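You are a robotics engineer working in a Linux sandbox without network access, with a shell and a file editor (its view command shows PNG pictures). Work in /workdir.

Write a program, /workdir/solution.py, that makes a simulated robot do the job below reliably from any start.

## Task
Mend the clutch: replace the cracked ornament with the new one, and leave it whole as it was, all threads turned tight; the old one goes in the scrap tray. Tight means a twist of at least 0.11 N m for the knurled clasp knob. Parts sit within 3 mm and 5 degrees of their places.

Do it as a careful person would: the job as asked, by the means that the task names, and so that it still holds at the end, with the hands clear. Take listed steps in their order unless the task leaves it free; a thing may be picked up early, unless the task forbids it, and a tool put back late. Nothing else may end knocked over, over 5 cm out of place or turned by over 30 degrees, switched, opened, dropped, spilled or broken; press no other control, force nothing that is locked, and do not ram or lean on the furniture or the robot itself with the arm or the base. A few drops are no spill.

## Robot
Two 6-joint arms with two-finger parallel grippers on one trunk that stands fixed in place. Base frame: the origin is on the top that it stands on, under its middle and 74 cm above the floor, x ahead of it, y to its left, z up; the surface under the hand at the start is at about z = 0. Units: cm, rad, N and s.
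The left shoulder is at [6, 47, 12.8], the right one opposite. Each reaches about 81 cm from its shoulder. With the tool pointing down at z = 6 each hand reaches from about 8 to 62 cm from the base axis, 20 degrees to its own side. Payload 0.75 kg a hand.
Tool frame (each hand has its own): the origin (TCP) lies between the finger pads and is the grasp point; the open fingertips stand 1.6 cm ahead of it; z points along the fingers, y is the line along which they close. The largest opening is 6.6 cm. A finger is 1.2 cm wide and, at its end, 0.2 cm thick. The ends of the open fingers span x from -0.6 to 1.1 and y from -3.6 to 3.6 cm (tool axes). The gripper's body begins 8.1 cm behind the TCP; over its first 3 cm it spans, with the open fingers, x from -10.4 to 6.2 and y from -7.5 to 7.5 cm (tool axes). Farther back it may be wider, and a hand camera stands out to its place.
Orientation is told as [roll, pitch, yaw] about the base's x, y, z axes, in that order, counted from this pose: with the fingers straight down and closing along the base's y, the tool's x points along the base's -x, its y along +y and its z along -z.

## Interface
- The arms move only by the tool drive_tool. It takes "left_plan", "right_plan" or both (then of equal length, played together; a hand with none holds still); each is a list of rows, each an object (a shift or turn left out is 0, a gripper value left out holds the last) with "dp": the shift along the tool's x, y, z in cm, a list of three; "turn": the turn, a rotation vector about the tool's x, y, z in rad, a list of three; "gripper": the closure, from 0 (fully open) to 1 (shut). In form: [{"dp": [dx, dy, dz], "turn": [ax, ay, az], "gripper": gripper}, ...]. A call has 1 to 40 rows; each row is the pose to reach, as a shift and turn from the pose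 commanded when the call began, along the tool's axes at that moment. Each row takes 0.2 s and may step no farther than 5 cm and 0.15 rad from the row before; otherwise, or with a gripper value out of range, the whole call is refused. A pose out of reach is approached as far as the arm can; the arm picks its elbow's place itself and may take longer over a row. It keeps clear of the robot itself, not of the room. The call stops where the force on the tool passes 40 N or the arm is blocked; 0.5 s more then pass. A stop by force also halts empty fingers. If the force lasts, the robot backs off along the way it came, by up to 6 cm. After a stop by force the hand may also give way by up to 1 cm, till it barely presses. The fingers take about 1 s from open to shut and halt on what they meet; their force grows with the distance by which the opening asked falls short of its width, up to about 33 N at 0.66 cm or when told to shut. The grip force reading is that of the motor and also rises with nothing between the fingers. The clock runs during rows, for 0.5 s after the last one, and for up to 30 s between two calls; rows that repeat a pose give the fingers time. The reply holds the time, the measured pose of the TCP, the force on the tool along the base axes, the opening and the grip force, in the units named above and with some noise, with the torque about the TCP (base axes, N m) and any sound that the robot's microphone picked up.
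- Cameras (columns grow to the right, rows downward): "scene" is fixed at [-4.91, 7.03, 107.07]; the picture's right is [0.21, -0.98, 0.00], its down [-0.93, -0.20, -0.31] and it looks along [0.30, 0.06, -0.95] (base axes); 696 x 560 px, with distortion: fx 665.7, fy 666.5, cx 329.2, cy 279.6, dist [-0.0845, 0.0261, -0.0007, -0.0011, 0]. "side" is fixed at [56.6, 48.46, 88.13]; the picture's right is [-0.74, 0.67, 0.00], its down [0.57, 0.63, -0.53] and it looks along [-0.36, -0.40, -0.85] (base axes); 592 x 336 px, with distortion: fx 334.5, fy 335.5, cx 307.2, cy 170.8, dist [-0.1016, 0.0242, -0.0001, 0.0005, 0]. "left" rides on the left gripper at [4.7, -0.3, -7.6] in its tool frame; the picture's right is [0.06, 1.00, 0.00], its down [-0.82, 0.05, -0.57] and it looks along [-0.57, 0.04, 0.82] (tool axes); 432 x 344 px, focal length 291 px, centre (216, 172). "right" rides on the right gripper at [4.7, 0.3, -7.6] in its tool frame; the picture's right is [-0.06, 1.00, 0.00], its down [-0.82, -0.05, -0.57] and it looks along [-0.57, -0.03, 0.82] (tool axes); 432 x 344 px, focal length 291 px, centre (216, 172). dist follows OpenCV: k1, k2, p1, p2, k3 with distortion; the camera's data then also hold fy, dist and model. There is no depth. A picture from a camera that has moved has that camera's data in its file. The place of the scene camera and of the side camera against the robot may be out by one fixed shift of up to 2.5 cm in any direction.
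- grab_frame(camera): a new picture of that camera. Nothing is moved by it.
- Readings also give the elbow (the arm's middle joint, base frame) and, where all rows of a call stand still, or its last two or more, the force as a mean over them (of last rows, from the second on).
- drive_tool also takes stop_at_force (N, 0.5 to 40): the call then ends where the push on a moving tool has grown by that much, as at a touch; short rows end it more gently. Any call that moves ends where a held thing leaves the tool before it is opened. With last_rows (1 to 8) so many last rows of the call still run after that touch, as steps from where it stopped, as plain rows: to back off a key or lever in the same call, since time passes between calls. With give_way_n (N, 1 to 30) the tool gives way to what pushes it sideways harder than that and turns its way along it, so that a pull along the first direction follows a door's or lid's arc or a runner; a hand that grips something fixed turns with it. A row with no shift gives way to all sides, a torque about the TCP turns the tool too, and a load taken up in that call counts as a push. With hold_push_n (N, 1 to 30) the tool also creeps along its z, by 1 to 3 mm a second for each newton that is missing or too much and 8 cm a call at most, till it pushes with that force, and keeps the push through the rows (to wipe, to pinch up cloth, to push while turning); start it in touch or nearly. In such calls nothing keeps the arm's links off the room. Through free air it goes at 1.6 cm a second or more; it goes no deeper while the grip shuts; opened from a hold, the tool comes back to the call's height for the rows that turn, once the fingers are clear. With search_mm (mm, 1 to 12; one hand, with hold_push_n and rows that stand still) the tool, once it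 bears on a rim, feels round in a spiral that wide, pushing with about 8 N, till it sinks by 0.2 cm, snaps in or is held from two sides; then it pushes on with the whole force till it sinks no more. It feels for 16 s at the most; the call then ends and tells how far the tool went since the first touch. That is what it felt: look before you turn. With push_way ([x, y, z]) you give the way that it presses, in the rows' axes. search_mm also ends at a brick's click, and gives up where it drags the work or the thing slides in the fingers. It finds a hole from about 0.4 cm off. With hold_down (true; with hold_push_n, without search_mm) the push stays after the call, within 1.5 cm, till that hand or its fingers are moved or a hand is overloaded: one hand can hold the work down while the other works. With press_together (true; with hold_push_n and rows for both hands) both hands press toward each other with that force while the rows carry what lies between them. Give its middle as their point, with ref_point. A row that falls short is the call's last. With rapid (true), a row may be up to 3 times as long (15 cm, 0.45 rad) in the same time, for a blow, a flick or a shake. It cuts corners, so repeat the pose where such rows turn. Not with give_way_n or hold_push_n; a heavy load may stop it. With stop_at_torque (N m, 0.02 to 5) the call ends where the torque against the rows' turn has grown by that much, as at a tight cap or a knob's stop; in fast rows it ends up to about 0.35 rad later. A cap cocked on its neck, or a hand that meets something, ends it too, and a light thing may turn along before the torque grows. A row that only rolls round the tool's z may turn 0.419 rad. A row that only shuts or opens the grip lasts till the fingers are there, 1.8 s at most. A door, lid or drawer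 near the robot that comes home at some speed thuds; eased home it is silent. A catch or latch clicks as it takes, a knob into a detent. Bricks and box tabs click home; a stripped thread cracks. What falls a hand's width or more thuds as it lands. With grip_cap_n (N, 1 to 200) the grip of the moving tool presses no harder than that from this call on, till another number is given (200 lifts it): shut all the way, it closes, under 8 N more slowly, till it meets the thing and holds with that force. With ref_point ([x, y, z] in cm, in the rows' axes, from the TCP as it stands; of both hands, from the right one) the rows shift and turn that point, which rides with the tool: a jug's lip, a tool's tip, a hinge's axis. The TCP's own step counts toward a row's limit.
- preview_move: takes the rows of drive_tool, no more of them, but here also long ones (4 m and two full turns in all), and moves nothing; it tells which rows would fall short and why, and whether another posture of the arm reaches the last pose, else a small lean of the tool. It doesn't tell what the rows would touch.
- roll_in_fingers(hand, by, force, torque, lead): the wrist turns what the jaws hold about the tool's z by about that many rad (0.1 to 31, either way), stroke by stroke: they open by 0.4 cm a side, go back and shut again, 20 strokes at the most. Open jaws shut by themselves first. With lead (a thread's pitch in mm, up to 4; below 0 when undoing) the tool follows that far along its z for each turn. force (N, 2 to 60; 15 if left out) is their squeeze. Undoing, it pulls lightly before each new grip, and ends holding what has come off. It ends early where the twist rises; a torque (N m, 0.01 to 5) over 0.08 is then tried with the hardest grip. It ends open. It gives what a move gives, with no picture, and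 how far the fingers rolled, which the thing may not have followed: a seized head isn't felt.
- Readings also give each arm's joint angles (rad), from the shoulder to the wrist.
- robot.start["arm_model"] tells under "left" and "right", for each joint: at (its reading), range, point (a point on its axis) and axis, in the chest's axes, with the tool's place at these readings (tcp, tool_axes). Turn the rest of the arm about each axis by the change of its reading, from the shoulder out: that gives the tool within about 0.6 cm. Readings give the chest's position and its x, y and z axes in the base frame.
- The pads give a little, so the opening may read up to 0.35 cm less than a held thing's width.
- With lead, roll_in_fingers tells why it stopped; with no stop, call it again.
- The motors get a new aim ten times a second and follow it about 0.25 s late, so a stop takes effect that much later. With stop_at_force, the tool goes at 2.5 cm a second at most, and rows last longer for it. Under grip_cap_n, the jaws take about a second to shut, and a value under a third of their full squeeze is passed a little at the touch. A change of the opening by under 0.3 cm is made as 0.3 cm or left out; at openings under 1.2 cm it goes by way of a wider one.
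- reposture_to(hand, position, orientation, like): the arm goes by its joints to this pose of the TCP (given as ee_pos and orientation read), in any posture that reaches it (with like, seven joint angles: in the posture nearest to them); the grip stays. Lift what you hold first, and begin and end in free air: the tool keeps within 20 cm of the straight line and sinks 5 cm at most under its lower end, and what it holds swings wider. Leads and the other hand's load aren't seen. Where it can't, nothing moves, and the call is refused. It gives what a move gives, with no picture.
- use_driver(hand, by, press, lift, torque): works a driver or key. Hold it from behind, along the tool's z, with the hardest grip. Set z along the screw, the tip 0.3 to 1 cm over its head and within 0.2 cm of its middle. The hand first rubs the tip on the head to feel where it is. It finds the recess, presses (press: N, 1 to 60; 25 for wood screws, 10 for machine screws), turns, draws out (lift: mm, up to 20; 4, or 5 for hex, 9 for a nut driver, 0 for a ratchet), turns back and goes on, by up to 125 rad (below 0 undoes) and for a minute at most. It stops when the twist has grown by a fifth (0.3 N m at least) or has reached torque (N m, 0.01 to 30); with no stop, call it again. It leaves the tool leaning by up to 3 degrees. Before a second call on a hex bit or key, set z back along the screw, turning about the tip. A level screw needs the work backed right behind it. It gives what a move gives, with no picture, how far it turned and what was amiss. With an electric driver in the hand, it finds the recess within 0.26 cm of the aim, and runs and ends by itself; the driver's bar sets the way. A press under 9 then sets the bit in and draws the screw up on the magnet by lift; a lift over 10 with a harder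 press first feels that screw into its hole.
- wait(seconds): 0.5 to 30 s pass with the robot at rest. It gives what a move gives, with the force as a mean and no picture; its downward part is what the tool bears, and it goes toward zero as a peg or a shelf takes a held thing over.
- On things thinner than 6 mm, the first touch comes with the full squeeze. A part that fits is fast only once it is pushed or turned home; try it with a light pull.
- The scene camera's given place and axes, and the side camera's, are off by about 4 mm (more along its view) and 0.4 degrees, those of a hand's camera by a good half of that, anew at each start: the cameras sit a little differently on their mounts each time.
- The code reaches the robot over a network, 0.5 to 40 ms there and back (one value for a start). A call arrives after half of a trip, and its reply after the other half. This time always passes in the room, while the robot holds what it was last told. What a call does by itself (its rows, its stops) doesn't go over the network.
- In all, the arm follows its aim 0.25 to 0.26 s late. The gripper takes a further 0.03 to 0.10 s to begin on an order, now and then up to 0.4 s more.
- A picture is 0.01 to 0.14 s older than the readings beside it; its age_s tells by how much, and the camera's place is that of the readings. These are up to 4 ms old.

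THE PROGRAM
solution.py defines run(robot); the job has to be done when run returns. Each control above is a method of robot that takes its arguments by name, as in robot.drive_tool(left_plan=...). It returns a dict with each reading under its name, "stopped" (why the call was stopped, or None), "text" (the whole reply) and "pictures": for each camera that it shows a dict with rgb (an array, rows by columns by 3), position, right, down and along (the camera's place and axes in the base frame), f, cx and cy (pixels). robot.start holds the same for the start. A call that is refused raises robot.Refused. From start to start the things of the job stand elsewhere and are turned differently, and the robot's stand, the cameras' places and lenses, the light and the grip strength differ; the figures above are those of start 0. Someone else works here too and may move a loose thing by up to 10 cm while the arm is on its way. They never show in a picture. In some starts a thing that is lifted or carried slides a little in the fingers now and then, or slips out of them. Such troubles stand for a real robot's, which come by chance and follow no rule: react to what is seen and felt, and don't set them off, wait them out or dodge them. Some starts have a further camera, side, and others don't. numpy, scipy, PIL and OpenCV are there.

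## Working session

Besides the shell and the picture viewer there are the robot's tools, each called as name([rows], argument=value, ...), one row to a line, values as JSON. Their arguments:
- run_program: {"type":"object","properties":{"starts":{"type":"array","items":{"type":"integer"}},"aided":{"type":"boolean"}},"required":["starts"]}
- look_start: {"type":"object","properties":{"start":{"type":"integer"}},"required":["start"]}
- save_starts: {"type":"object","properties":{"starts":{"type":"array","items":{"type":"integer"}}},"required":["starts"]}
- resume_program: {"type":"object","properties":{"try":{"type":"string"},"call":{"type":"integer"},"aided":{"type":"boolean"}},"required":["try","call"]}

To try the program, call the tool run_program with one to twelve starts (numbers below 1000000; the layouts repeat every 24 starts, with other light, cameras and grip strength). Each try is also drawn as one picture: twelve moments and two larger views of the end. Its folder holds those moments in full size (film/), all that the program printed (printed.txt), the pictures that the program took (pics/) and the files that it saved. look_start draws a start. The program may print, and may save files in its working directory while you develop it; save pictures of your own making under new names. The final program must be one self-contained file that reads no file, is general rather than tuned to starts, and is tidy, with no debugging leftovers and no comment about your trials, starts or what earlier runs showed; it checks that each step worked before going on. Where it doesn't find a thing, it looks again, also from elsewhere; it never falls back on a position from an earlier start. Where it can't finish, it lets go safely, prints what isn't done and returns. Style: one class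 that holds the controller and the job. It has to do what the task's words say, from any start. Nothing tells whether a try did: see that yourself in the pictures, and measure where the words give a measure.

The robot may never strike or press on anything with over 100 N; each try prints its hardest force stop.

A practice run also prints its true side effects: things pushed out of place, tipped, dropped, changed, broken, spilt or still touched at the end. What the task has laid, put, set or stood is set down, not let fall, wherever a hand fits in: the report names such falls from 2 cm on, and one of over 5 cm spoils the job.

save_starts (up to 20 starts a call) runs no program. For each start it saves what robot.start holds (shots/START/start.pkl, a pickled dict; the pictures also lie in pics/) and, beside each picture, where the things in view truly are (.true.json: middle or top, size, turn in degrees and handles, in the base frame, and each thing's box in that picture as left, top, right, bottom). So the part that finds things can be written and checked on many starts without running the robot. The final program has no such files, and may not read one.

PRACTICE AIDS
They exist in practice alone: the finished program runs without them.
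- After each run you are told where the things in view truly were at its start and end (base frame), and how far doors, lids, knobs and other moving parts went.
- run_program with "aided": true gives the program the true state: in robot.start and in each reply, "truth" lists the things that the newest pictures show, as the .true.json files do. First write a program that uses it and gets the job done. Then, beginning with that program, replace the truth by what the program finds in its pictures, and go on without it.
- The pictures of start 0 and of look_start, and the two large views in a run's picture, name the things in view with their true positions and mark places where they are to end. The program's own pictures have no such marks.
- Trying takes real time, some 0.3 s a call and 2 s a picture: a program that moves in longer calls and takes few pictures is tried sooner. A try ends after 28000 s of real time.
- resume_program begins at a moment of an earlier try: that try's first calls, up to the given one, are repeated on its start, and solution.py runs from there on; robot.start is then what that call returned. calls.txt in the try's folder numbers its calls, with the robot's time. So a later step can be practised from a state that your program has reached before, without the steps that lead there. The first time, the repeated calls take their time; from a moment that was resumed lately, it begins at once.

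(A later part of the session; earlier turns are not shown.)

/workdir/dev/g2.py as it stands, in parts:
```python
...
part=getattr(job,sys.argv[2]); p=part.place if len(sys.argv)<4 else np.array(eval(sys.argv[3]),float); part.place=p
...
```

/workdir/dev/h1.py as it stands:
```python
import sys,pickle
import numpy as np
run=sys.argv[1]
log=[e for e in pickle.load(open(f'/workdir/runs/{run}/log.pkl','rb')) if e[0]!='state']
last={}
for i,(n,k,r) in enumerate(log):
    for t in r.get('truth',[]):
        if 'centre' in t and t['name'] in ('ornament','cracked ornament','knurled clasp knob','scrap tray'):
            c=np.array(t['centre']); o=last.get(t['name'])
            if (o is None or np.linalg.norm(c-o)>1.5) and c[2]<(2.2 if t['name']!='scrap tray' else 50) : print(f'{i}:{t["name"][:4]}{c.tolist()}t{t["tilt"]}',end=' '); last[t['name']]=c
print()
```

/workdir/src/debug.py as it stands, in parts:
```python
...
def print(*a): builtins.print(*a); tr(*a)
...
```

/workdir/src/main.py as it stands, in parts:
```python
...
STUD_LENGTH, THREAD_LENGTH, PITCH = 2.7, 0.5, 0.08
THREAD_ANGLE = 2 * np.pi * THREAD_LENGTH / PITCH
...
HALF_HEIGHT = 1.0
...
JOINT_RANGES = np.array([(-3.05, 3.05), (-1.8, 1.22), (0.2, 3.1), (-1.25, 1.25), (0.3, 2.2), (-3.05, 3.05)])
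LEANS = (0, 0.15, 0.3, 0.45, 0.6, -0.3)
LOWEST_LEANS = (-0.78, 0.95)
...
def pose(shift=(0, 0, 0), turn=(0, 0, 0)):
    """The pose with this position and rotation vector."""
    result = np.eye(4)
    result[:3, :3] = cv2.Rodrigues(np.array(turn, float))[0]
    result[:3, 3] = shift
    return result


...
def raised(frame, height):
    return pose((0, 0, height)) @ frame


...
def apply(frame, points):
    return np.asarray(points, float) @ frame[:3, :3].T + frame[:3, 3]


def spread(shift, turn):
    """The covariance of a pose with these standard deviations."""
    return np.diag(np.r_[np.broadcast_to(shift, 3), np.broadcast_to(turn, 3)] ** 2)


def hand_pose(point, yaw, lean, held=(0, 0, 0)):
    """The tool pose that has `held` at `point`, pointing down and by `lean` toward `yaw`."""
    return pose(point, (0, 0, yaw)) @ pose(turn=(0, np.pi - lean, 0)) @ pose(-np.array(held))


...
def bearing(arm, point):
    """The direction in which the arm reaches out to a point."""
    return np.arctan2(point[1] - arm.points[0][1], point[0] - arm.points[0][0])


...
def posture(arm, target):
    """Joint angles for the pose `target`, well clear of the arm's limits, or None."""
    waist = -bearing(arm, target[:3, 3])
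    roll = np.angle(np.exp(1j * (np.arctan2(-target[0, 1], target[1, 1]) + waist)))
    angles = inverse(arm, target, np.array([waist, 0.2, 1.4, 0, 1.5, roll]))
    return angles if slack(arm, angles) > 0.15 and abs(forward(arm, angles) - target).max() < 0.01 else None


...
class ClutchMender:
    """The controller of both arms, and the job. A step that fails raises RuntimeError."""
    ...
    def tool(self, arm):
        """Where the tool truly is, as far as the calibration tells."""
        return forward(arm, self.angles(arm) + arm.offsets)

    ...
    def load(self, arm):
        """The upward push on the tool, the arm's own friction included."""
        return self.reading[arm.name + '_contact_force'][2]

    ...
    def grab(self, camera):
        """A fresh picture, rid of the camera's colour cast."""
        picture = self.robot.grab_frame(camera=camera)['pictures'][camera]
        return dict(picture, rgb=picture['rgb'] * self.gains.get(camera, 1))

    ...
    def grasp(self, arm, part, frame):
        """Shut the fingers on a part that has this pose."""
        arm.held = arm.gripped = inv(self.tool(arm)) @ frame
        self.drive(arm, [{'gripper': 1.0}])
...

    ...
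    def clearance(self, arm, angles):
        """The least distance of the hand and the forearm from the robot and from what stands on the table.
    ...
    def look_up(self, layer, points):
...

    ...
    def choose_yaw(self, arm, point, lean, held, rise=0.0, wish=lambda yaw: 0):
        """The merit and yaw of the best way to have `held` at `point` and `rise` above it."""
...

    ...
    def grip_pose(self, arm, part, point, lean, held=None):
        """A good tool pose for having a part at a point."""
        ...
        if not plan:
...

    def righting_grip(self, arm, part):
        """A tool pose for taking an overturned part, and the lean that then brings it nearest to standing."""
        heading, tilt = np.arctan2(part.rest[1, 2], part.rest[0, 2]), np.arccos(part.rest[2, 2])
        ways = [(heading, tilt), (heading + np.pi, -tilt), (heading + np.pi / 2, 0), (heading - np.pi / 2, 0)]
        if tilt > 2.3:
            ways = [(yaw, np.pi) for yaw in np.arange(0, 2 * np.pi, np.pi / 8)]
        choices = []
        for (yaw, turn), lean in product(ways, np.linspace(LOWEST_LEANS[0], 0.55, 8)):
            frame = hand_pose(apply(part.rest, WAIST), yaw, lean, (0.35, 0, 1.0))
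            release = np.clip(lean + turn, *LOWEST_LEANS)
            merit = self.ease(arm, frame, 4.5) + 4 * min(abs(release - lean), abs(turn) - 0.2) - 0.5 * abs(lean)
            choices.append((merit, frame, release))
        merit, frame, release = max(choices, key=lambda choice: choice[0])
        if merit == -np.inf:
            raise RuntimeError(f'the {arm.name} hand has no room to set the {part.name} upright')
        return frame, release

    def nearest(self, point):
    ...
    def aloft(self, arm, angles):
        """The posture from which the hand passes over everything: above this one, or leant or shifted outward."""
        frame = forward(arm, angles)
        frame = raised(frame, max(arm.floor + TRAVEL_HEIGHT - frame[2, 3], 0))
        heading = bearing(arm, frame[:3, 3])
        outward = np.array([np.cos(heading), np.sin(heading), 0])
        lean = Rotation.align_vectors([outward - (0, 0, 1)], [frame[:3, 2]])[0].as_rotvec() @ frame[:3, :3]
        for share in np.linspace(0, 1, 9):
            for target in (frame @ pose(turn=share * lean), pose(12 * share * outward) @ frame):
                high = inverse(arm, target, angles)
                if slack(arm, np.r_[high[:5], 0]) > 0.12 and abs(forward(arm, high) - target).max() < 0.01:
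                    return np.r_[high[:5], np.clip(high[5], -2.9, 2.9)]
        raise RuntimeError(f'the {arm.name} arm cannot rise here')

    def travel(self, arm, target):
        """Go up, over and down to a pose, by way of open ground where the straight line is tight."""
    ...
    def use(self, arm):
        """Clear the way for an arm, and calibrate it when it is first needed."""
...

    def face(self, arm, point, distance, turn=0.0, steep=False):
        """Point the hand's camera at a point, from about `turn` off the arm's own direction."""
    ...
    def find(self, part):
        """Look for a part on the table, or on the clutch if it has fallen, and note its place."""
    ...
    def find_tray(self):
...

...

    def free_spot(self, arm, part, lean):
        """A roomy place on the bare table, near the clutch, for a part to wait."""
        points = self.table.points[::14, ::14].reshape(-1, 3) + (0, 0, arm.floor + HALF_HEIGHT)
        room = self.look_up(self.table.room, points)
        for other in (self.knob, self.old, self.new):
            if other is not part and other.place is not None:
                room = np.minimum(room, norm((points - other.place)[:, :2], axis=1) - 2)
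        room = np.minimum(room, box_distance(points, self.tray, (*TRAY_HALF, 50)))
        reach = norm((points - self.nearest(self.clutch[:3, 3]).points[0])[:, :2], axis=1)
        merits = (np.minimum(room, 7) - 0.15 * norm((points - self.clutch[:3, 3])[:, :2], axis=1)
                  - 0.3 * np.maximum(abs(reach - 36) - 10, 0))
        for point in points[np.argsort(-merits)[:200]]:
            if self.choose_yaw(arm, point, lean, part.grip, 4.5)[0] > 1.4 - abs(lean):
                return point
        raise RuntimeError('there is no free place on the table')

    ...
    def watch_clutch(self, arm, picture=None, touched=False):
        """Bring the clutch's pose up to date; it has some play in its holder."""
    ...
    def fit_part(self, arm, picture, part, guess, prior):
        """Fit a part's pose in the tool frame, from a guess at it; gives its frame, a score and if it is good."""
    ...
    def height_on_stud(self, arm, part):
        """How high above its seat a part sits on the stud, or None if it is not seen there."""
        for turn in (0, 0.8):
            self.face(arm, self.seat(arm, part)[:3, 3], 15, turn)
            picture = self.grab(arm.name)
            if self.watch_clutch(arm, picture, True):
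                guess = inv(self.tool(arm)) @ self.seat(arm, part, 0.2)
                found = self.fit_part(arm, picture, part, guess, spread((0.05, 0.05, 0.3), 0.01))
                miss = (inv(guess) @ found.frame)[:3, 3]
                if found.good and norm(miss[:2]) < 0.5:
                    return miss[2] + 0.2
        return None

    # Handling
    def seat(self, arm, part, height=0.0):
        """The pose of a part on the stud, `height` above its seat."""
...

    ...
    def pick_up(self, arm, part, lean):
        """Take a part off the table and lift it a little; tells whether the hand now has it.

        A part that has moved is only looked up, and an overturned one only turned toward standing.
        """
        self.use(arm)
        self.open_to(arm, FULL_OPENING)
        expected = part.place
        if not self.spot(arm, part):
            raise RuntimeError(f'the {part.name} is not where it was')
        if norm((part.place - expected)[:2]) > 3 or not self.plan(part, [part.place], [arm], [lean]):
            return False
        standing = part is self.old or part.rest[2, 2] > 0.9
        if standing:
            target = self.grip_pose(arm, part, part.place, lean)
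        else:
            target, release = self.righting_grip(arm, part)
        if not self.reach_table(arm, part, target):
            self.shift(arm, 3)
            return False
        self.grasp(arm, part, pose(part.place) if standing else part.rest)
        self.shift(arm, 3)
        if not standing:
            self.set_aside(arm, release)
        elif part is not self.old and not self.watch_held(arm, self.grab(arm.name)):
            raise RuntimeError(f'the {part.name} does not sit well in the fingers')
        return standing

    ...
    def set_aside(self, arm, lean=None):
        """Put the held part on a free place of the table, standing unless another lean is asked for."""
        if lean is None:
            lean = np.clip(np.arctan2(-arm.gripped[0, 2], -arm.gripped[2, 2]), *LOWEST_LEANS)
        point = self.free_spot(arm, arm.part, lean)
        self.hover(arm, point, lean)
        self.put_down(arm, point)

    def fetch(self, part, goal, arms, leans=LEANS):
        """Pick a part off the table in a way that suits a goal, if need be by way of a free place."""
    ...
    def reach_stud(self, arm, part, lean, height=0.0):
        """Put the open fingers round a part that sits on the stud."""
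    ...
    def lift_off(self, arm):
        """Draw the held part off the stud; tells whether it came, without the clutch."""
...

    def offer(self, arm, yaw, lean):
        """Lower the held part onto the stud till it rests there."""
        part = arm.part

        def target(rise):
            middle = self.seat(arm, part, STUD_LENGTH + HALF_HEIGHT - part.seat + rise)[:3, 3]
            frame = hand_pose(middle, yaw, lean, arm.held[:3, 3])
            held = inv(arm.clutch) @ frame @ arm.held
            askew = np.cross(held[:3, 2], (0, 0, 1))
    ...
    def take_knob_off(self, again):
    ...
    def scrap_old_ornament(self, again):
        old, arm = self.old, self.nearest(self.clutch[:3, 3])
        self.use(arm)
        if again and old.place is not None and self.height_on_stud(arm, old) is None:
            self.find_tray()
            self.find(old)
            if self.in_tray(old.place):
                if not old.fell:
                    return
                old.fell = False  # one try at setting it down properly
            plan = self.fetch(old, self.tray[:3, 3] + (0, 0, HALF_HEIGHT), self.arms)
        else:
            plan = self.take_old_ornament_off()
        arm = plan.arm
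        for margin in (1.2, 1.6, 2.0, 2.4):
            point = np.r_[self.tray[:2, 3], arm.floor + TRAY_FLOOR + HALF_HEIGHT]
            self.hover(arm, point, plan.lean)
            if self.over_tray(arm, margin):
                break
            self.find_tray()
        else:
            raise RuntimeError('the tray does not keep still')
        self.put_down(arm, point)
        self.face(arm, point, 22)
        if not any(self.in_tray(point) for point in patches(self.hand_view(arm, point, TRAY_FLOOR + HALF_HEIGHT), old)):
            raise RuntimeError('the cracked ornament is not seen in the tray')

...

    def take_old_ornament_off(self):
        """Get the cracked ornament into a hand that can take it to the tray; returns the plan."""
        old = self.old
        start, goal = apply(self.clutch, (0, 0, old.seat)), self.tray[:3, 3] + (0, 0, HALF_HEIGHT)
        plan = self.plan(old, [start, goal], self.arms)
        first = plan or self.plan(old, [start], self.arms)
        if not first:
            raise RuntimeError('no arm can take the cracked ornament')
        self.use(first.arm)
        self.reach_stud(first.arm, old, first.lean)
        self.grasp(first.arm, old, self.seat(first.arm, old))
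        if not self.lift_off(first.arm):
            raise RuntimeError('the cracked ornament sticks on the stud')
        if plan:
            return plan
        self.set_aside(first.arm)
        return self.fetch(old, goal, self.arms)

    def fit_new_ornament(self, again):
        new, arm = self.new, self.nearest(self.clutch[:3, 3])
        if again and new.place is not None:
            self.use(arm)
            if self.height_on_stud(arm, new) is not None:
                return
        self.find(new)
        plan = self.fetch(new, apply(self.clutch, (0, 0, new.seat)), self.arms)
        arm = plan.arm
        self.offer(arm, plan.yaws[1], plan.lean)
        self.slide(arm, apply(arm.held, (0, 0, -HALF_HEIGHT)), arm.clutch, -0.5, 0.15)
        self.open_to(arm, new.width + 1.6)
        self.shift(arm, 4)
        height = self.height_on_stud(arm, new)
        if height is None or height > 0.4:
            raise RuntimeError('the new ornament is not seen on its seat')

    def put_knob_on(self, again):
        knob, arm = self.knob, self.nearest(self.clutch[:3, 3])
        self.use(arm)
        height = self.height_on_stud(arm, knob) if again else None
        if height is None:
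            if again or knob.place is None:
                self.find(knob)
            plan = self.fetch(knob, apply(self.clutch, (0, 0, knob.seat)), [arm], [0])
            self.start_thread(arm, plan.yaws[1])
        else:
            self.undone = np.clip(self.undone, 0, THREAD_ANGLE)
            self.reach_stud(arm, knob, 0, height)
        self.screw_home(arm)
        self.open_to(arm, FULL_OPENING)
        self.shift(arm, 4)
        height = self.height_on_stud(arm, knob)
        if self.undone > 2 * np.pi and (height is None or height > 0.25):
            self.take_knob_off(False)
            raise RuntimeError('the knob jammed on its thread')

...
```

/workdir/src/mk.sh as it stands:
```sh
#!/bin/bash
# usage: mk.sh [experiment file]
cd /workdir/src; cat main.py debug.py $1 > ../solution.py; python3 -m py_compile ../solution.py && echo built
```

```bash
cd /workdir; cat /tmp/ed.py | head -20; cat > /tmp/ed.py <<'EOF'
p='/workdir/src/main.py'
s=open(p).read()
def rep(a,b):
    global s
    assert s.count(a)==1,(s.count(a),a)
    s=s.replace(a,b)

# 1 righting fallback
rep('''        """A tool pose for taking an overturned part, and the lean that then brings it nearest to standing."""''',
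    '''        """A tool pose for taking an overturned part and the lean that brings it nearest to standing, or None."""''')
rep('''        if merit == -np.inf:
            raise RuntimeError(f'the {arm.name} hand has no room to set the {part.name} upright')
        return frame, release
''','''        return (frame, release) if merit > -np.inf else None
''')
rep('''        if standing:
            target = self.grip_pose(arm, part, part.place, lean)
        else:
            target, release = self.righting_grip(arm, part)
''','''        righting = None if standing else self.righting_grip(arm, part)
        target, release = righting or (self.grip_pose(arm, part, part.place, lean), lean)
''')
rep('''        A part that has moved is only looked up, and an overturned one only turned toward standing.
''','''        A part that has moved is only looked up; an overturned one is taken to open ground and turned toward standing.
''')

# 2 perched parts
rep('''        """How high above its seat a part sits on the stud, or None if it is not seen there."""
        for turn in (0, 0.8):
            self.face(arm, self.seat(arm, part)[:3, 3], 15, turn)
            picture = self.grab(arm.name)
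            if self.watch_clutch(arm, picture, True):
                guess = inv(self.tool(arm)) @ self.seat(arm, part, 0.2)
                found = self.fit_part(arm, picture, part, guess, spread((0.05, 0.05, 0.3), 0.01))
                miss = (inv(guess) @ found.frame)[:3, 3]
                if found.good and norm(miss[:2]) < 0.5:
                    return miss[2] + 0.2
        return None
''','''        """How high above its seat a part sits on the stud or askew on its tip, or None if it is not seen there."""
        seated = 0.2, spread((0.05, 0.05, 0.3), 0.01), 0.5
        perched = STUD_LENGTH + HALF_HEIGHT - part.seat - 2 * part.bore, spread(0.3, 0.3), 1.0
        for turn, guesses in ((0, [seated]), (0.8, [seated, perched])):
            self.face(arm, self.seat(arm, part)[:3, 3], 15, turn)
            picture = self.grab(arm.name)
            for height, prior, tolerance in guesses * self.watch_clutch(arm, picture, True):
                guess = inv(self.tool(arm)) @ self.seat(arm, part, height)
                found = self.fit_part(arm, picture, part, guess, prior)
                miss = (inv(guess) @ found.frame)[:3, 3]
                if found.good and norm(miss[:2]) < tolerance:
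                    return height + miss[2]
        return None
''')
rep('''        if again and old.place is not None and self.height_on_stud(arm, old) is None:
            self.find_tray()
''','''        height = self.height_on_stud(arm, old) if again and old.place is not None else 0.0
        if height is None:
            self.find_tray()
''')
rep('''            plan = self.take_old_ornament_off()
''','''            plan = self.take_off(old, self.tray[:3, 3] + (0, 0, HALF_HEIGHT), height)
''')
a=s.index('    def take_old_ornament_off(self):'); b=s.index('    def fit_new_ornament(self, again):')
s=s[:a]+s[b:]
rep('''    def offer(self, arm, yaw, lean):''','''    def take_off(self, part, goal, height):
        """Get an ornament off the stud and into a hand that can take it to a goal; returns the plan."""
        start = apply(self.clutch, (0, 0, part.seat + height))
        plan = self.plan(part, [start, goal], self.arms) if height < 0.6 else None
        first = plan or self.plan(part, [start], self.arms)
        if not first:
            raise RuntimeError(f'no arm can take the {part.name}')
        self.use(first.arm)
        self.reach_stud(first.arm, part, first.lean, height)
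        self.grasp(first.arm, part, self.seat(first.arm, part, height))
        if not self.lift_off(first.arm):
            raise RuntimeError(f'the {part.name} sticks on the stud')
        if plan:
            return plan
        self.set_aside(first.arm)
        return self.fetch(part, goal, self.arms)

    def offer(self, arm, yaw, lean):''')
rep('''        if again and new.place is not None:
            self.use(arm)
            if self.height_on_stud(arm, new) is not None:
                return
        self.find(new)
        plan = self.fetch(new, apply(self.clutch, (0, 0, new.seat)), self.arms)
        arm = plan.arm
''','''        goal, height = apply(self.clutch, (0, 0, new.seat)), None
        if again and new.place is not None:
            self.use(arm)
            height = self.height_on_stud(arm, new)
        if height is None:
            self.find(new)
            plan = self.fetch(new, goal, self.arms)
        elif height > 0.6:
            plan = self.take_off(new, goal, height)
        else:
            return
        arm = plan.arm
''')
rep('''        height = self.height_on_stud(arm, knob) if again else None
        if height is None:
''','''        height = self.height_on_stud(arm, knob) if again else None
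        if height is not None and self.undone >= THREAD_ANGLE:  # the thread is not known to have taken it
            self.take_knob_off(False)
            height = None
        if height is None:
''')
rep('''            self.undone = np.clip(self.undone, 0, THREAD_ANGLE)
            self.reach_stud''','''            self.undone = max(self.undone, 0)
            self.reach_stud''')

# 3 aloft
rep('''above this one, or leant or shifted outward."""''','''above this one, or leant or shifted as needed."""''')
rep('''        for share in np.linspace(0, 1, 9):
            for target in (frame @ pose(turn=share * lean), pose(12 * share * outward) @ frame):''',
'''        shift = outward * (12 if (frame[:3, 3] - arm.points[0]) @ outward < 40 else -12)
        for share in np.linspace(0, 1, 9):
            for target in (frame @ pose(turn=share * lean), pose(share * shift) @ frame):''')

# 4 near the shoulder
rep('''LEANS = (0, 0.15, 0.3, 0.45, 0.6, -0.3)''','''LEANS = (0, 0.15, 0.3, 0.45, 0.6, -0.3, -0.5)''')
rep('''        choices = []
        for lean in (-0.2, 0, 0.2, 0.4, 0.6)[not steep:]:
            choices.append((*self.choose_yaw(arm, point, lean, held, wish=wish), lean))
        merit, yaw, lean = max(choices)
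        if merit == -np.inf:
            raise RuntimeError(f'the {arm.name} hand cannot look there')
        self.travel(arm, hand_pose(point, yaw, lean, held))
''','''        for leans in ((-0.2, 0, 0.2, 0.4, 0.6)[not steep:], (-0.45, -0.2)):
            choices = []
            for lean in leans:
                choices.append((*self.choose_yaw(arm, point, lean, held, wish=wish), lean))
            merit, yaw, lean = max(choices)
            if merit > -np.inf:
                return self.travel(arm, hand_pose(point, yaw, lean, held))
        raise RuntimeError(f'the {arm.name} hand cannot look there')
''')

# 5 roomier spot for a part that may roll
rep('''    def free_spot(self, arm, part, lean):
        """A roomy place on the bare table, near the clutch, for a part to wait."""''',
'''    def free_spot(self, arm, part, lean, enough):
        """A place on the bare table, near the clutch and with enough room round it, for a part to wait."""''')
rep('''(np.minimum(room, 7) -''','''(np.minimum(room, enough) -''')
rep('''        if lean is None:
            lean = np.clip(np.arctan2(-arm.gripped[0, 2], -arm.gripped[2, 2]), *LOWEST_LEANS)
        point = self.free_spot(arm, arm.part, lean)
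''','''        room = 7 if lean is None else 12  # one that does not stand may roll
        if lean is None:
            lean = np.clip(np.arctan2(-arm.gripped[0, 2], -arm.gripped[2, 2]), *LOWEST_LEANS)
        point = self.free_spot(arm, arm.part, lean, room)
''')
open(p,'w').write(s)
EOF
python3 /tmp/ed.py && grep -n "free_spot\|take_old" src/debug.py dev/f2.py dev/g2.py dev/h1.py; awk 'length>120' src/main.py; cat dev/f2.py; cat dev/g2.py
```

```text
p='/workdir/src/main.py'; s=open(p).read()
def rep(a,b,n=1):
    global s
    assert s.count(a)==n,(s.count(a),a); s=s.replace(a,b)
rep('''        if arm.part and not self.holds(arm, arm.part):
            part, arm.part''','''        if arm.part and not self.holds(arm, arm.part):  # it may only have slid a little
            self.reading = dict(self.robot.wait(seconds=1.5), stopped=self.reading['stopped'])
        if arm.part and not self.holds(arm, arm.part):
            part, arm.part''')
open(p,'w').write(s)
dev/f2.py:26:    attempt('free',lambda:job.travel(arm,raised(job.grip_pose(arm,job.knob,job.free_spot(arm,job.knob,0),0),3)))
"""dry run of the plans and looks of earlier tries with the current planner"""
import sys,pickle,glob,re,warnings,time; warnings.simplefilter('ignore')
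sys.path.insert(0,'/workdir/src')
from main import *
from multiprocessing import Pool
np.set_printoptions(precision=1,suppress=True,linewidth=170)
def work(d):
    L=[e for e in pickle.load(open(d+'/log.pkl','rb')) if e[0]!='state']
    job=ClutchMender(SimpleNamespace(start=L[0][2])); old=pickle.load(open(d+'/job.pkl','rb'))
    job.clutch,job.tray,job.table=old['clutch'],old['tray'],old['table']
    new=np.array(next(t['centre'] for e in L for t in e[2].get('truth',[]) if t['name']=='ornament'))
    Q={a.name:job.angles(a) for a in job.arms}; job.angles=lambda a:Q[a.name]; worst=dict(elbow=0,gap=9)
    def move(a,goal,step=3):
        for q in line(a,Q[a.name],goal,2):
            worst['elbow']=max(worst['elbow'],abs(chain(a,q)[2][2][1])); g=job.clearance(a,q)
            if g<worst['gap']: worst.update(gap=round(g,1),at=cur[0])
        Q[a.name]=goal
    job.move=move; bad=[]; cur=['']; info=[]
    def attempt(name,f):
        cur[0]=name
        try: return f()
        except (RuntimeError,AttributeError) as e: bad.append(f'{name}: {e}')
    arm=job.nearest(job.clutch[:3,3]); c=job.clutch[:3,3]; tray=job.tray[:3,3]+(0,0,1)
    for turn,dist in ((0,24),(1,19),(-1,19)): attempt('cal',lambda:job.face(arm,c,dist,turn))
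    attempt('knob',lambda:job.travel(arm,job.grip_pose(arm,job.knob,c+(0,0,3),0)))
    attempt('free',lambda:job.travel(arm,raised(job.grip_pose(arm,job.knob,job.free_spot(arm,job.knob,0),0),3)))
    attempt('park',lambda:job.park(arm))
    p=job.plan(job.old,[c+(0,0,1),tray],job.arms); info.append(p and (p.arm.name,p.lean)); p=p or job.plan(job.old,[tray],job.arms)
    attempt('old',lambda:job.travel(p.arm,job.grip_pose(p.arm,job.old,c+(0,0,1),p.lean)))
    attempt('tray',lambda:job.travel(p.arm,raised(job.grip_pose(p.arm,job.old,tray,p.lean),3.5)))
    attempt('traylook',lambda:job.face(p.arm,tray,22)); attempt('park',lambda:job.park(p.arm))
    job.new.place=new; p=job.plan(job.new,[new,c+(0,0,1)],job.arms); info.append(p and (p.arm.name,p.lean)); p=p or job.plan(job.new,[new],job.arms)
    attempt('spot',lambda:job.face(p.arm,new,20)); attempt('spot2',lambda:job.face(p.arm,new,14,0,True))
    attempt('new',lambda:job.travel(p.arm,raised(job.grip_pose(p.arm,job.new,new,p.lean),3)))
    attempt('stud',lambda:job.travel(p.arm,raised(job.grip_pose(p.arm,job.new,c+(0,0,1),p.lean),5))); attempt('park',lambda:job.park(p.arm))
    if len(sys.argv)>1:
        for pt in product((8,22,38),(-27,-9,9,27),[1]): attempt(f'look{pt[:2]}',lambda:job.face(job.nearest(np.array(pt)),np.array(pt),30))
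    return f"{int(re.findall(r'(\d+)$',d)[0])%24:2} tray {tray[:2]} new {new[:2]} {info} elbow {worst['elbow']:.1f} gap {worst['gap']} {worst.get('at')} {bad}"
if __name__=='__main__':
    ds={int(re.findall(r'(\d+)$',d)[0])%24:d for d in sorted(glob.glob('/workdir/runs/02[5-9]_*')+glob.glob('/workdir/runs/031_*')) if glob.glob(d+'/job.pkl')}
    with Pool(2) as p:
        for r in p.imap(work,[ds[k] for k in sorted(ds)]): print(r,flush=True)
import sys,pickle,warnings; warnings.simplefilter('ignore')
sys.path.insert(0,'/workdir/src')
from main import *
job=ClutchMender.__new__(ClutchMender); vars(job).update(pickle.load(open(f'/workdir/runs/{sys.argv[1]}/job.pkl','rb')))
job.travel=lambda arm,t: job.aloft(arm,posture(arm,t))
part=getattr(job,sys.argv[2]); p=part.place if len(sys.argv)<4 else np.array(eval(sys.argv[3]),float); part.place=p
print(p)
for arm in job.arms:
    for lean in LEANS+(0.75,-0.5): print(arm.name,lean,np.round(job.choose_yaw(arm,p,lean,part.grip,4.5),2),end='; ')
    print()
    for d,steep in ((20,False),(14,True)):
        try: job.face(arm,p,d,0,steep); print('look ok')
        except RuntimeError as e: print(e)
```

```bash
cd /workdir; sed -i 's/job.free_spot(arm,job.knob,0)/job.free_spot(arm,job.knob,0,7)/' dev/f2.py; src/mk.sh e6.py; python3 dev/g2.py $(ls runs | grep '^037.*100') new 2>&1 | tail -8; ls runs | grep '^037'
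```

```text
built
    for lean in LEANS+(0.75,-0.5): print(arm.name,lean,np.round(job.choose_yaw(arm,p,lean,part.grip,4.5),2),end='; ')
                                                                ~~~~~~~~~~~~~~^^^^^^^^^^^^^^^^^^^^^^^^^^
  File "/workdir/src/main.py", line 737, in choose_yaw
    ahead = bearing(arm, point)
  File "/workdir/src/main.py", line 136, in bearing
    return np.arctan2(point[1] - arm.points[0][1], point[0] - arm.points[0][0])
                      ~~~~~^^^
TypeError: 'NoneType' object is not subscriptable
037_start100
037_start102
037_start106
037_start107
037_start95
037_start96
037_start97
037_start98
```

run_program(starts=[97,98,100,102,107], aided=true)

```text
start 97: the program ran to its end; ended at 953 s after 655 calls; force stops 0; side effects: none; picture: runs/038_start97/film.png
truly, at the start (base frame, cm): ornament middle [25.2, -13.5, 1.0], turned -37.0 degrees; knurled clasp knob middle [14.0, 5.0, 15.1], turned -90.0 degrees; cracked ornament middle [14.0, 5.0, 13.1], turned -90.0 degrees; scrap tray top [22.6, 26.1, 0.4], turned -96.0 degrees; leaflet middle [47.4, 16.2, 13.3], turned -76.0 degrees; scrap tray middle [22.6, 26.1, 1.3], turned -96.0 degrees; ribbon reel middle [60.8, 50.0, 1.3], turned -40.0 degrees; repair ticket middle [50.4, -28.0, 3.1], turned -90.0 degrees; thread spool middle [62.0, 61.0, 2.8], turned -90.0 degrees
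truly, at the end (base frame, cm): ornament middle [13.9, 5.0, 13.1], turned 0.0 degrees; knurled clasp knob middle [42.0, -5.1, 1.2], turned 95.0 degrees; cracked ornament middle [22.7, 25.7, 1.4], turned -122.0 degrees; scrap tray top [22.6, 26.2, 0.4], turned -96.0 degrees; scrap tray middle [22.6, 26.2, 1.3], turned -96.0 degrees; repair ticket middle [50.4, -28.0, 3.1], turned -90.0 degrees; leaflet middle [47.5, 16.2, 13.3], turned -76.0 degrees; ribbon reel middle [60.8, 50.0, 1.3], turned -40.0 degrees; thread spool middle [62.0, 61.0, 2.8], turned -90.0 degrees
      !! 92 drive_tool None [('heard', 'thud, thud')]
   DROP 92 knob [6. 1. 9.]
Could not take the knob off: the knob slipped out of the fingers.
      !! 139 drive_tool None [('heard', 'thud')]
   DROP 139 cracked ornament [ 5. 11.  9.]
Could not put the cracked ornament in the tray: the cracked ornament slipped out of the fingers.
      !! 233 drive_tool None [('heard', 'thud')]
   DROP 233 new ornament [ 5. -9.  9.]
Could not fit the new ornament: the new ornament slipped out of the fingers.
Could not screw the knob on tight: no arm can take the knob there.
Could not screw the knob on tight: no arm can take the knob there.
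Could not screw the knob on tight: no arm can take the knob there.
Could not screw the knob on tight: no arm can take the knob there.
Could not screw the knob on tight: no arm can take the knob there.
Could not screw the knob on tight: no arm can take the knob there.
Could not screw the knob on tight: no arm can take the knob there.
Could not screw the knob on tight: no arm can take the knob there.
Could not screw the knob on tight: no arm can take the knob there.
Could not screw the knob on tight: no arm can take the knob there.
Not done: screw the knob on tight.
real 775 cpu 121 sim 952.8

start 98: the program ran to its end; ended at 1131 s after 839 calls; force stops 0; side effects: clasp stone old on the floor; clasp stone old was dropped, not set down; picture: runs/038_start98/film.png
truly, at the start (base frame, cm): ornament middle [40.6, -8.0, 1.0], turned 121.0 degrees; knurled clasp knob middle [29.0, 0.0, 15.1], turned -90.0 degrees; cracked ornament middle [29.0, 0.0, 13.1], turned -90.0 degrees; scrap tray top [28.4, 34.4, 0.4], turned -128.0 degrees; box clutch middle [29.0, 0.0, 8.0], turned -90.0 degrees; scrap tray middle [28.4, 34.4, 1.3], turned -128.0 degrees; leaflet middle [60.1, -3.4, 13.3], turned -75.0 degrees
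truly, at the end (base frame, cm): ornament middle [40.6, -8.0, 1.0], turned 121.0 degrees; knurled clasp knob middle [18.3, 1.9, 1.0], turned 48.0 degrees; scrap tray top [28.4, 34.4, 0.4], turned -128.0 degrees; scrap tray middle [28.4, 34.4, 1.3], turned -128.0 degrees
      !! 96 drive_tool None [('heard', 'thud')]
   DROP 96 knob [-12.   2.   8.]
Could not take the knob off: the knob slipped out of the fingers.
      !! 138 drive_tool None [('heard', 'thud')]
      !! 139 wait None [('heard', 'thud, thud')]
   DROP 138 cracked ornament [0. 9. 8.]
Could not put the cracked ornament in the tray: the cracked ornament slipped out of the fingers.
Could not put the cracked ornament in the tray: the cracked ornament is not to be seen.
Could not put the cracked ornament in the tray: the cracked ornament is not to be seen.
Could not put the cracked ornament in the tray: the cracked ornament is not to be seen.
Could not put the cracked ornament in the tray: the cracked ornament is not to be seen.
Could not put the cracked ornament in the tray: the cracked ornament is not to be seen.
Could not put the cracked ornament in the tray: the cracked ornament is not to be seen.
Could not put the cracked ornament in the tray: the cracked ornament is not to be seen.
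Could not put the cracked ornament in the tray: the cracked ornament is not to be seen.
Could not put the cracked ornament in the tray: the cracked ornament is not to be seen.
Not done: put the cracked ornament in the tray; fit the new ornament; screw the knob on tight.
real 848 cpu 94 sim 1131.5

start 100: the program ran to its end; ended at 531 s after 391 calls; force stops 0; side effects: none; picture: runs/038_start100/film.png
truly, at the start (base frame, cm): ornament middle [43.3, -4.9, 1.0], turned -160.0 degrees; knurled clasp knob middle [24.0, 5.0, 15.1], turned -90.0 degrees; cracked ornament middle [24.0, 5.0, 13.1], turned -90.0 degrees; scrap tray top [35.0, 27.1, 0.4], turned -70.0 degrees; box clutch middle [24.0, 5.0, 8.0], turned -90.0 degrees; scrap tray middle [35.0, 27.1, 1.3], turned -70.0 degrees; leaflet middle [64.4, 10.0, 13.3], turned -95.0 degrees
truly, at the end (base frame, cm): ornament middle [52.7, -1.4, 1.5], turned -48.0 degrees; knurled clasp knob middle [13.3, 4.4, 1.0], turned -43.0 degrees; cracked ornament middle [34.8, 26.8, 1.4], turned 66.0 degrees; scrap tray top [35.0, 27.1, 0.4], turned -70.0 degrees; scrap tray middle [35.0, 27.1, 1.3], turned -70.0 degrees
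   DROP 89 knob [-1.  0.  8.]
Could not take the knob off: the knob slipped out of the fingers.
      !! 178 drive_tool None [('heard', 'thud')]
   DROP 178 cracked ornament [3. 5. 9.]
Could not put the cracked ornament in the tray: the cracked ornament slipped out of the fingers.
      !! 262 drive_tool None [('heard', 'thud')]
   DROP 262 new ornament [16. -8.  8.]
Could not fit the new ornament: the new ornament slipped out of the fingers.
Could not fit the new ornament: no arm can take the new ornament there.
Could not fit the new ornament: no arm can take the new ornament there.
Could not fit the new ornament: no arm can take the new ornament there.
Could not fit the new ornament: no arm can take the new ornament there.
Could not fit the new ornament: no arm can take the new ornament there.
Could not fit the new ornament: no arm can take the new ornament there.
Could not fit the new ornament: no arm can take the new ornament there.
Could not fit the new ornament: no arm can take the new ornament there.
Could not fit the new ornament: no arm can take the new ornament there.
Not done: fit the new ornament; screw the knob on tight.
real 464 cpu 76 sim 531.2

start 102: the program ran to its end; ended at 880 s after 717 calls; force stops 0; side effects: clasp knob was dropped, not set down; picture: runs/038_start102/film.png
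truly, at the start (base frame, cm): ornament middle [16.6, -20.5, 1.0], turned 36.0 degrees; knurled clasp knob middle [24.0, 0.0, 15.1], turned -90.0 degrees; cracked ornament middle [24.0, 0.0, 13.1], turned -90.0 degrees; scrap tray top [17.6, 25.8, 0.4], turned -79.0 degrees; box clutch middle [24.0, 0.0, 8.0], turned -90.0 degrees; scrap tray middle [17.6, 25.8, 1.3], turned -79.0 degrees; leaflet middle [67.1, 0.7, 13.3], turned -93.0 degrees
truly, at the end (base frame, cm): ornament middle [23.9, 0.1, 13.1], turned 28.0 degrees; knurled clasp knob middle [24.0, 0.1, 15.1], turned 6.0 degrees; cracked ornament middle [18.3, 25.9, 1.4], turned -109.0 degrees; scrap tray top [17.6, 25.8, 0.4], turned -79.0 degrees; scrap tray middle [17.6, 25.8, 1.3], turned -79.0 degrees; repair ticket middle [60.4, -33.0, 3.1], turned -90.0 degrees
      !! 83 drive_tool None [('heard', 'thud')]
   DROP 83 knob [8. 2. 8.]
Could not take the knob off: the knob slipped out of the fingers.
   DROP 131 cracked ornament [-1.  5.  8.]
Could not put the cracked ornament in the tray: the cracked ornament slipped out of the fingers.
      !! 231 drive_tool stopped in row 5 (right hand): the held thing left the tool; the commanded pose is now the measured one []
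Could not fit the new ornament: the new ornament slipped out of the fingers.
      !! 265 drive_tool stopped in row 4 (right hand): the held thing left the tool; the commanded pose is now the measured one []
Could not fit the new ornament: the new ornament slipped out of the fingers.
   DROP 300 new ornament [-11. -31.  -9.]
Could not fit the new ornament: the new ornament slipped out of the fingers.
      !! 404 drive_tool None [('heard', 'thud')]
   DROP 404 knob [ 11. -18.  10.]
Could not screw the knob on tight: the knob slipped out of the fingers.
      [618-636 t807] tighten(right) -> 0.11
      [643-660 t828] tighten(right) -> 0.12
      [667-684 t848] tighten(right) -> 0.16
      [691-709 t869] tighten(right) -> 0.26
The clutch is mended.
real 761 cpu 62 sim 880.1

start 107: the program ran to its end; ended at 742 s after 573 calls; force stops 0; side effects: clasp knob was dropped, not set down; picture: runs/038_start107/film.png
truly, at the start (base frame, cm): ornament middle [30.8, -15.4, 1.0], turned -24.0 degrees; knurled clasp knob middle [29.0, 10.0, 15.1], turned -90.0 degrees; cracked ornament middle [29.0, 10.0, 13.1], turned -90.0 degrees; scrap tray top [24.2, 35.5, 0.4], turned -68.0 degrees; scrap tray middle [24.2, 35.5, 1.3], turned -68.0 degrees; box clutch middle [29.0, 10.0, 8.0], turned -90.0 degrees; leaflet middle [61.0, 12.1, 13.3], turned -92.0 degrees
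truly, at the end (base frame, cm): ornament middle [28.9, 9.9, 13.1], turned 59.0 degrees; knurled clasp knob middle [29.0, 10.0, 15.1], turned -16.0 degrees; cracked ornament middle [23.6, 35.3, 1.4], turned -154.0 degrees; scrap tray top [24.1, 36.1, 0.4], turned -68.0 degrees; scrap tray middle [24.1, 36.1, 1.3], turned -68.0 degrees; box clutch middle [29.0, 10.0, 8.0], turned -91.0 degrees
      !! 95 drive_tool None [('heard', 'thud')]
   DROP 95 knob [-11.  -0.  -1.]
Could not take the knob off: the knob slipped out of the fingers.
      !! 140 drive_tool None [('heard', 'thud')]
   DROP 140 cracked ornament [-4. 22.  9.]
Could not put the cracked ornament in the tray: the cracked ornament slipped out of the fingers.
      !! 236 drive_tool None [('heard', 'thud')]
   DROP 236 new ornament [ -1. -21.   7.]
Could not fit the new ornament: the new ornament slipped out of the fingers.
Could not fit the new ornament: the new ornament is not where it was.
      !! 432 drive_tool None [('heard', 'thud')]
   DROP 432 knob [-11.   7.   9.]
Could not screw the knob on tight: the knob slipped out of the fingers.
      [553-566 t733] tighten(left) -> 0.23
The clutch is mended.
real 651 cpu 58 sim 742.5
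```

```bash
cd /workdir; python3 dev/g2.py 038_start97 knob 2>&1 | sed 's/np.float64//g' | tail -8; python3 dev/g2.py 038_start100 new | sed 's/np.float64//g'| tail -8; ls runs/038_start97 runs/038_start97/film; cat dev/tr.sh; tail -30 runs/038_start97/trace.txt | cut -c1-200
```

```text
[42.01953437 -5.72761719  1.42963824]
left 0 [-inf 1.43]; left 0.15 [-inf 1.43]; left 0.3 [-inf 1.43]; left 0.45 [-inf 1.43]; left 0.6 [-inf 1.43]; left -0.3 [-inf 1.43]; left -0.5 [-inf 1.43]; left 0.75 [-inf 1.43]; left -0.5 [-inf 1.43]; 
look ok
look ok
right 0 [-inf 3.25]; right 0.15 [-inf 3.25]; right 0.3 [-inf 3.25]; right 0.45 [-inf 3.25]; right 0.6 [-inf 3.25]; right -0.3 [-inf 3.25]; right -0.5 [-inf 3.25]; right 0.75 [-inf 3.25]; right -0.5 [-inf 3.25]; 
look ok
look ok
[53.0694332  -1.83431174  1.        ]
left 0 [-inf  1.6]; left 0.15 [-inf  1.6]; left 0.3 [-inf  1.6]; left 0.45 [-inf  1.6]; left 0.6 [-inf  1.6]; left -0.3 [-inf  1.6]; left -0.5 [-inf  1.6]; left 0.75 [-inf  1.6]; left -0.5 [-inf  1.6]; 
look ok
look ok
right 0 [-inf 3.16]; right 0.15 [-inf 3.16]; right 0.3 [-inf 3.16]; right 0.45 [-inf 3.16]; right 0.6 [-inf 3.16]; right -0.3 [-inf 3.16]; right -0.5 [-inf 3.16]; right 0.75 [-0.64 -0.14]; right -0.5 [-inf 3.16]; 
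look ok
look ok
runs/038_start97:
calls.txt
film
film.png
job.pkl
log.pkl
pics
printed.txt
snaps.pkl
solution.py
trace.txt

runs/038_start97/film:
00_0s.png
01_60s.png
02_135s.png
03_212s.png
04_351s.png
05_484s.png
06_624s.png
07_728s.png
08_772s.png
09_823s.png
10_907s.png
11_953s.png
#!/bin/bash
# tr.sh RUN from to : trace lines whose first call number is within the range
awk -v a=$2 -v b=$3 '{s=$0; sub(/^ */,"",s); if (match(s,/^\[[0-9]+-[0-9]+/)) {split(substr(s,2,RLENGTH-1),q,"-"); n=q[2]} if (n>=a && n<=b) print s}' /workdir/runs/$1/trace.txt | grep -v "plan(\|park(\|use(\|grip_pose\|watch_both\|travel(\|face(" | sed 's/ sd \[[^]]*\]//; s/ -> None//' | cut -c1-${4:-230}
              [636-636 t922] travel(right,T[16.6   1.08 21.41]z[-0.  0.]) -> None
            [636-636 t922] face(right,[13.96  4.87 12.7 ],19,1.00) -> None
            [637-637 t922] watch_clutch(right) -> True hits 121 share 0.83 clutch T[13.82  5.04 12.47]z[-0.1 -0.1] sd [0.25 0.61 0.36]
              [638-638 t926] travel(right,T[12.51  0.58 21.16]z[0. 0.]) -> None
            [638-638 t926] face(right,[13.82  5.04 12.47],19,-1.00) -> None
            [639-639 t926] watch_clutch(right) -> True hits 142 share 0.97 clutch T[14.04  4.76 12.62]z[-0.1 -0.1] sd [0.19 0.59 0.32]
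          [631-639 t926] calibrate(right) -> None dq [ 0.01 -0.06 -0.19  1.95  1.55 -0.02] floor 0.52
        [631-639 t926] use(right) -> None
            [641-643 t932] travel(right,T[37.37 -9.2  11.07]z[0. 0.]) -> None
          [641-643 t932] face(right,[41.2  -5.72  1.52],20,0,False) -> None
            [645-647 t940] travel(right,T[40.44 -5.63  7.49]z[11.2 -2.1]) -> None
          [645-647 t940] face(right,[42.14 -5.63  1.52],14,0,True) -> None
        [641-648 t940] spot(right,knob) -> True hits 63 share 0.79 rest [42.02 -5.73  1.43] axis [ 1.    0.01 -0.06] TRUE [42.0, -5.1, 1.2] tilt 90
        [649-648 t940] plan(knob,[[42.02 -5.73  1.43]],[right],[0.45]) -> None
      [631-648 t940] pick_up(right,knob,0.45) -> False
      [649-648 t940] plan(knob,[[42.02 -5.73  1.43],[13.23  4.78 15.72]],[left],[0]) -> None
      [649-648 t940] plan(knob,[[42.02 -5.73  1.43]],[left,right]) -> None
    [631-648 t940] fetch(knob,[13.23  4.78 15.72],[left],[0]) -> RAISED
  [614-648 t940] put_knob_on(True) -> RAISED
Could not screw the knob on tight: no arm can take the knob there.
    [650-649 t943] park(left) -> None
      [651-653 t951] travel(right,T[ 28.   -45.12  28.  ]z[0. 0.]) -> None
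    [651-653 t951] park(right) -> None
  [649-653 t951] let_go() -> None
    [655-654 t952] park(left) -> None
    [656-655 t953] park(right) -> None
  [654-655 t953] let_go() -> None
Not done: screw the knob on tight.
[1-655 t953] mend() -> None
real 775 cpu 121 sim 952.8
```

View /workdir/runs/038_start97/film.png

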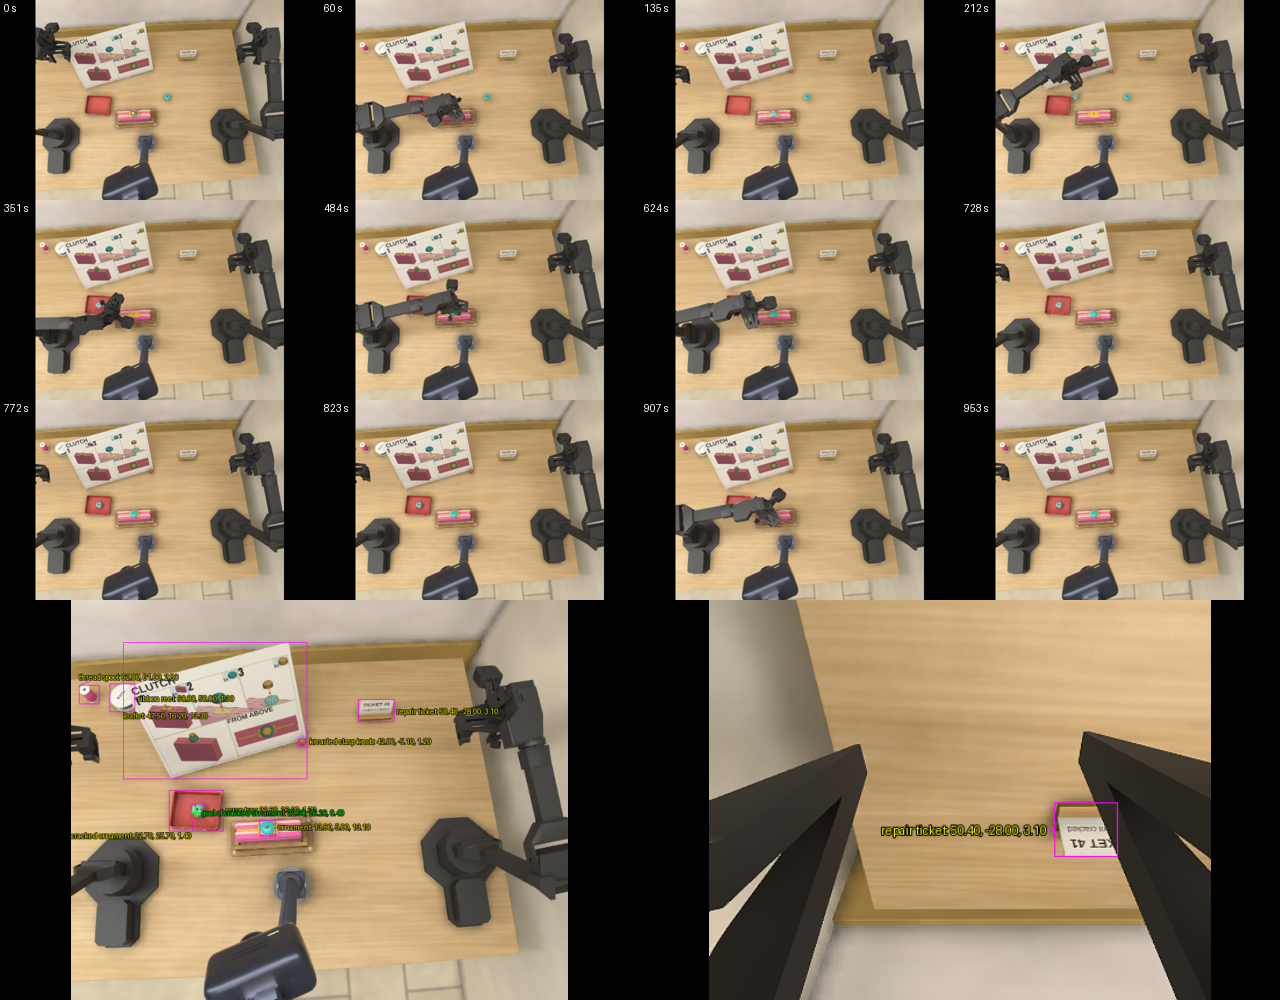

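```bash
cd /workdir; cat > dev/g3.py <<'EOF'
import sys,pickle,warnings; warnings.simplefilter('ignore')
sys.path.insert(0,'/workdir/src')
from main import *
np.set_printoptions(precision=2,suppress=True,linewidth=170)
job=ClutchMender.__new__(ClutchMender); vars(job).update(pickle.load(open(f'/workdir/runs/{sys.argv[1]}/job.pkl','rb')))
job.leeway=0
part=getattr(job,sys.argv[2]); p=part.place if len(sys.argv)<4 else np.array(eval(sys.argv[3]),float); part.place=p
allp=job.hand_points
groups=[allp[allp[:,2]>=0],allp[(allp[:,2]<0)&(allp[:,2]>-5)],allp[allp[:,2]<-5]]
for arm in job.arms:
    for lean in LEANS+(0.75,):
        best=[]
        for yaw in bearing(arm,p)+np.arange(-2.4,2.5,0.15):
            f=hand_pose(p,yaw,lean,part.grip); q=posture(arm,f)
            if q is None or posture(arm,raised(f,4.5)) is None: continue
            g=[]
            for G in groups:
                job.hand_points=G; g.append(job.clearance(arm,q))
            best.append((round(min(g)+0.01*sum(g),2),round(yaw,2),np.array(g)))
        if best: print(arm.name,lean,*max(best,key=lambda b:b[0]))
print('from paper',job.look_up(job.table.from_paper,p[None]))
EOF
python3 dev/g3.py 038_start97 knob; python3 dev/g3.py 038_start100 new; grep -n "spot(" runs/038_start100/trace.txt | tail -3 | cut -c1-220;  cat dev/pic.py
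```

```text
left 0.3 0.0 -1.42 [0. 0. 0.]
left 0.45 0.01 -0.22 [0.  0.  0.5]
left 0.6 0.05 0.08 [0.   1.71 3.01]
left -0.5 0.04 -3.22 [0.   0.57 3.79]
left 0.75 0.07 0.08 [0.   2.07 5.08]
right 0 0.01 0.25 [0.   0.76 0.  ]
right 0.15 0.01 0.1 [0.  0.6 0. ]
right 0.3 0.02 0.25 [0.   1.65 0.  ]
right 0.45 0.03 0.25 [0.   2.07 0.99]
right 0.6 0.06 0.25 [0.   2.45 3.1 ]
right -0.3 0.03 3.25 [0.   1.   2.26]
right -0.5 0.06 3.25 [0.   1.57 4.45]
right 0.75 0.08 0.25 [0.   2.78 5.23]
from paper [0.31]
left 0.45 0.01 -0.8 [0.   0.   1.12]
left 0.6 0.06 -0.2 [0.   2.36 3.79]
left 0.75 0.39 -0.05 [0.3  3.13 5.28]
right 0.45 0.04 0.01 [0.   2.   1.74]
right 0.6 0.24 -0.14 [0.17 2.74 3.97]
right -0.5 0.07 3.16 [0.   2.16 5.3 ]
right 0.75 0.34 -0.14 [0.25 3.12 6.15]
from paper [0.9]
116:      [125-124 t165] free_spot(left,knob,0.01,7) -> [13.51  4.34  1.08]
184:        [194-200 t258] spot(left,cracked ornament) -> True hits 77 share 0.80 rest [18.37 24.89  1.66] axis [ 0. -0.  1.] TRUE [18.1, 25.3, 1.0] tilt 179
220:        [236-242 t307] spot(left,new ornament) -> True hits 6 share 0.70 rest [43.35 -5.24  1.33] axis [0. 0. 1.] TRUE [43.3, -4.9, 1.0] tilt 0
import sys,pickle,numpy as np,cv2
ims=[]
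for spec in sys.argv[1:]:
    run,calls=spec.split(':')
    L=[e for e in pickle.load(open(f'/workdir/runs/{run}/log.pkl','rb')) if e[0]!='state']
    if '-' in calls: a,b=map(int,calls.split('-')); idx=[i for i in range(a,min(b+1,len(L))) if L[i][0]=='grab_frame']
    else: idx=list(map(int,calls.split(',')))
    for i in idx:
        for n,p in L[i][2]['pictures'].items():
            im=cv2.resize(p['rgb'],(432,344))[...,::-1].copy(); cv2.putText(im,f'{run[-6:]} {i} {n}',(3,14),0,0.5,(255,0,0),1); ims.append(im)
ims+= [np.zeros_like(ims[0])]*(-len(ims)%3)
cv2.imwrite('/tmp/m.png',np.vstack([np.hstack(ims[i:i+3]) for i in range(0,len(ims),3)]))
```

```bash
cd /workdir; python3 dev/pic.py 038_start97:640-649; cp /tmp/m.png /tmp/m1.png; python3 - <<'EOF'
import cv2,glob,numpy as np
im=cv2.imread(sorted(glob.glob('/workdir/runs/038_start100/film/*.png'))[-1]); print(im.shape)
cv2.imwrite('/tmp/m2.png',cv2.resize(im[:im.shape[0]//2],None,fx=1.6,fy=1.6))
EOF
```

```text
(400, 640, 3)
```

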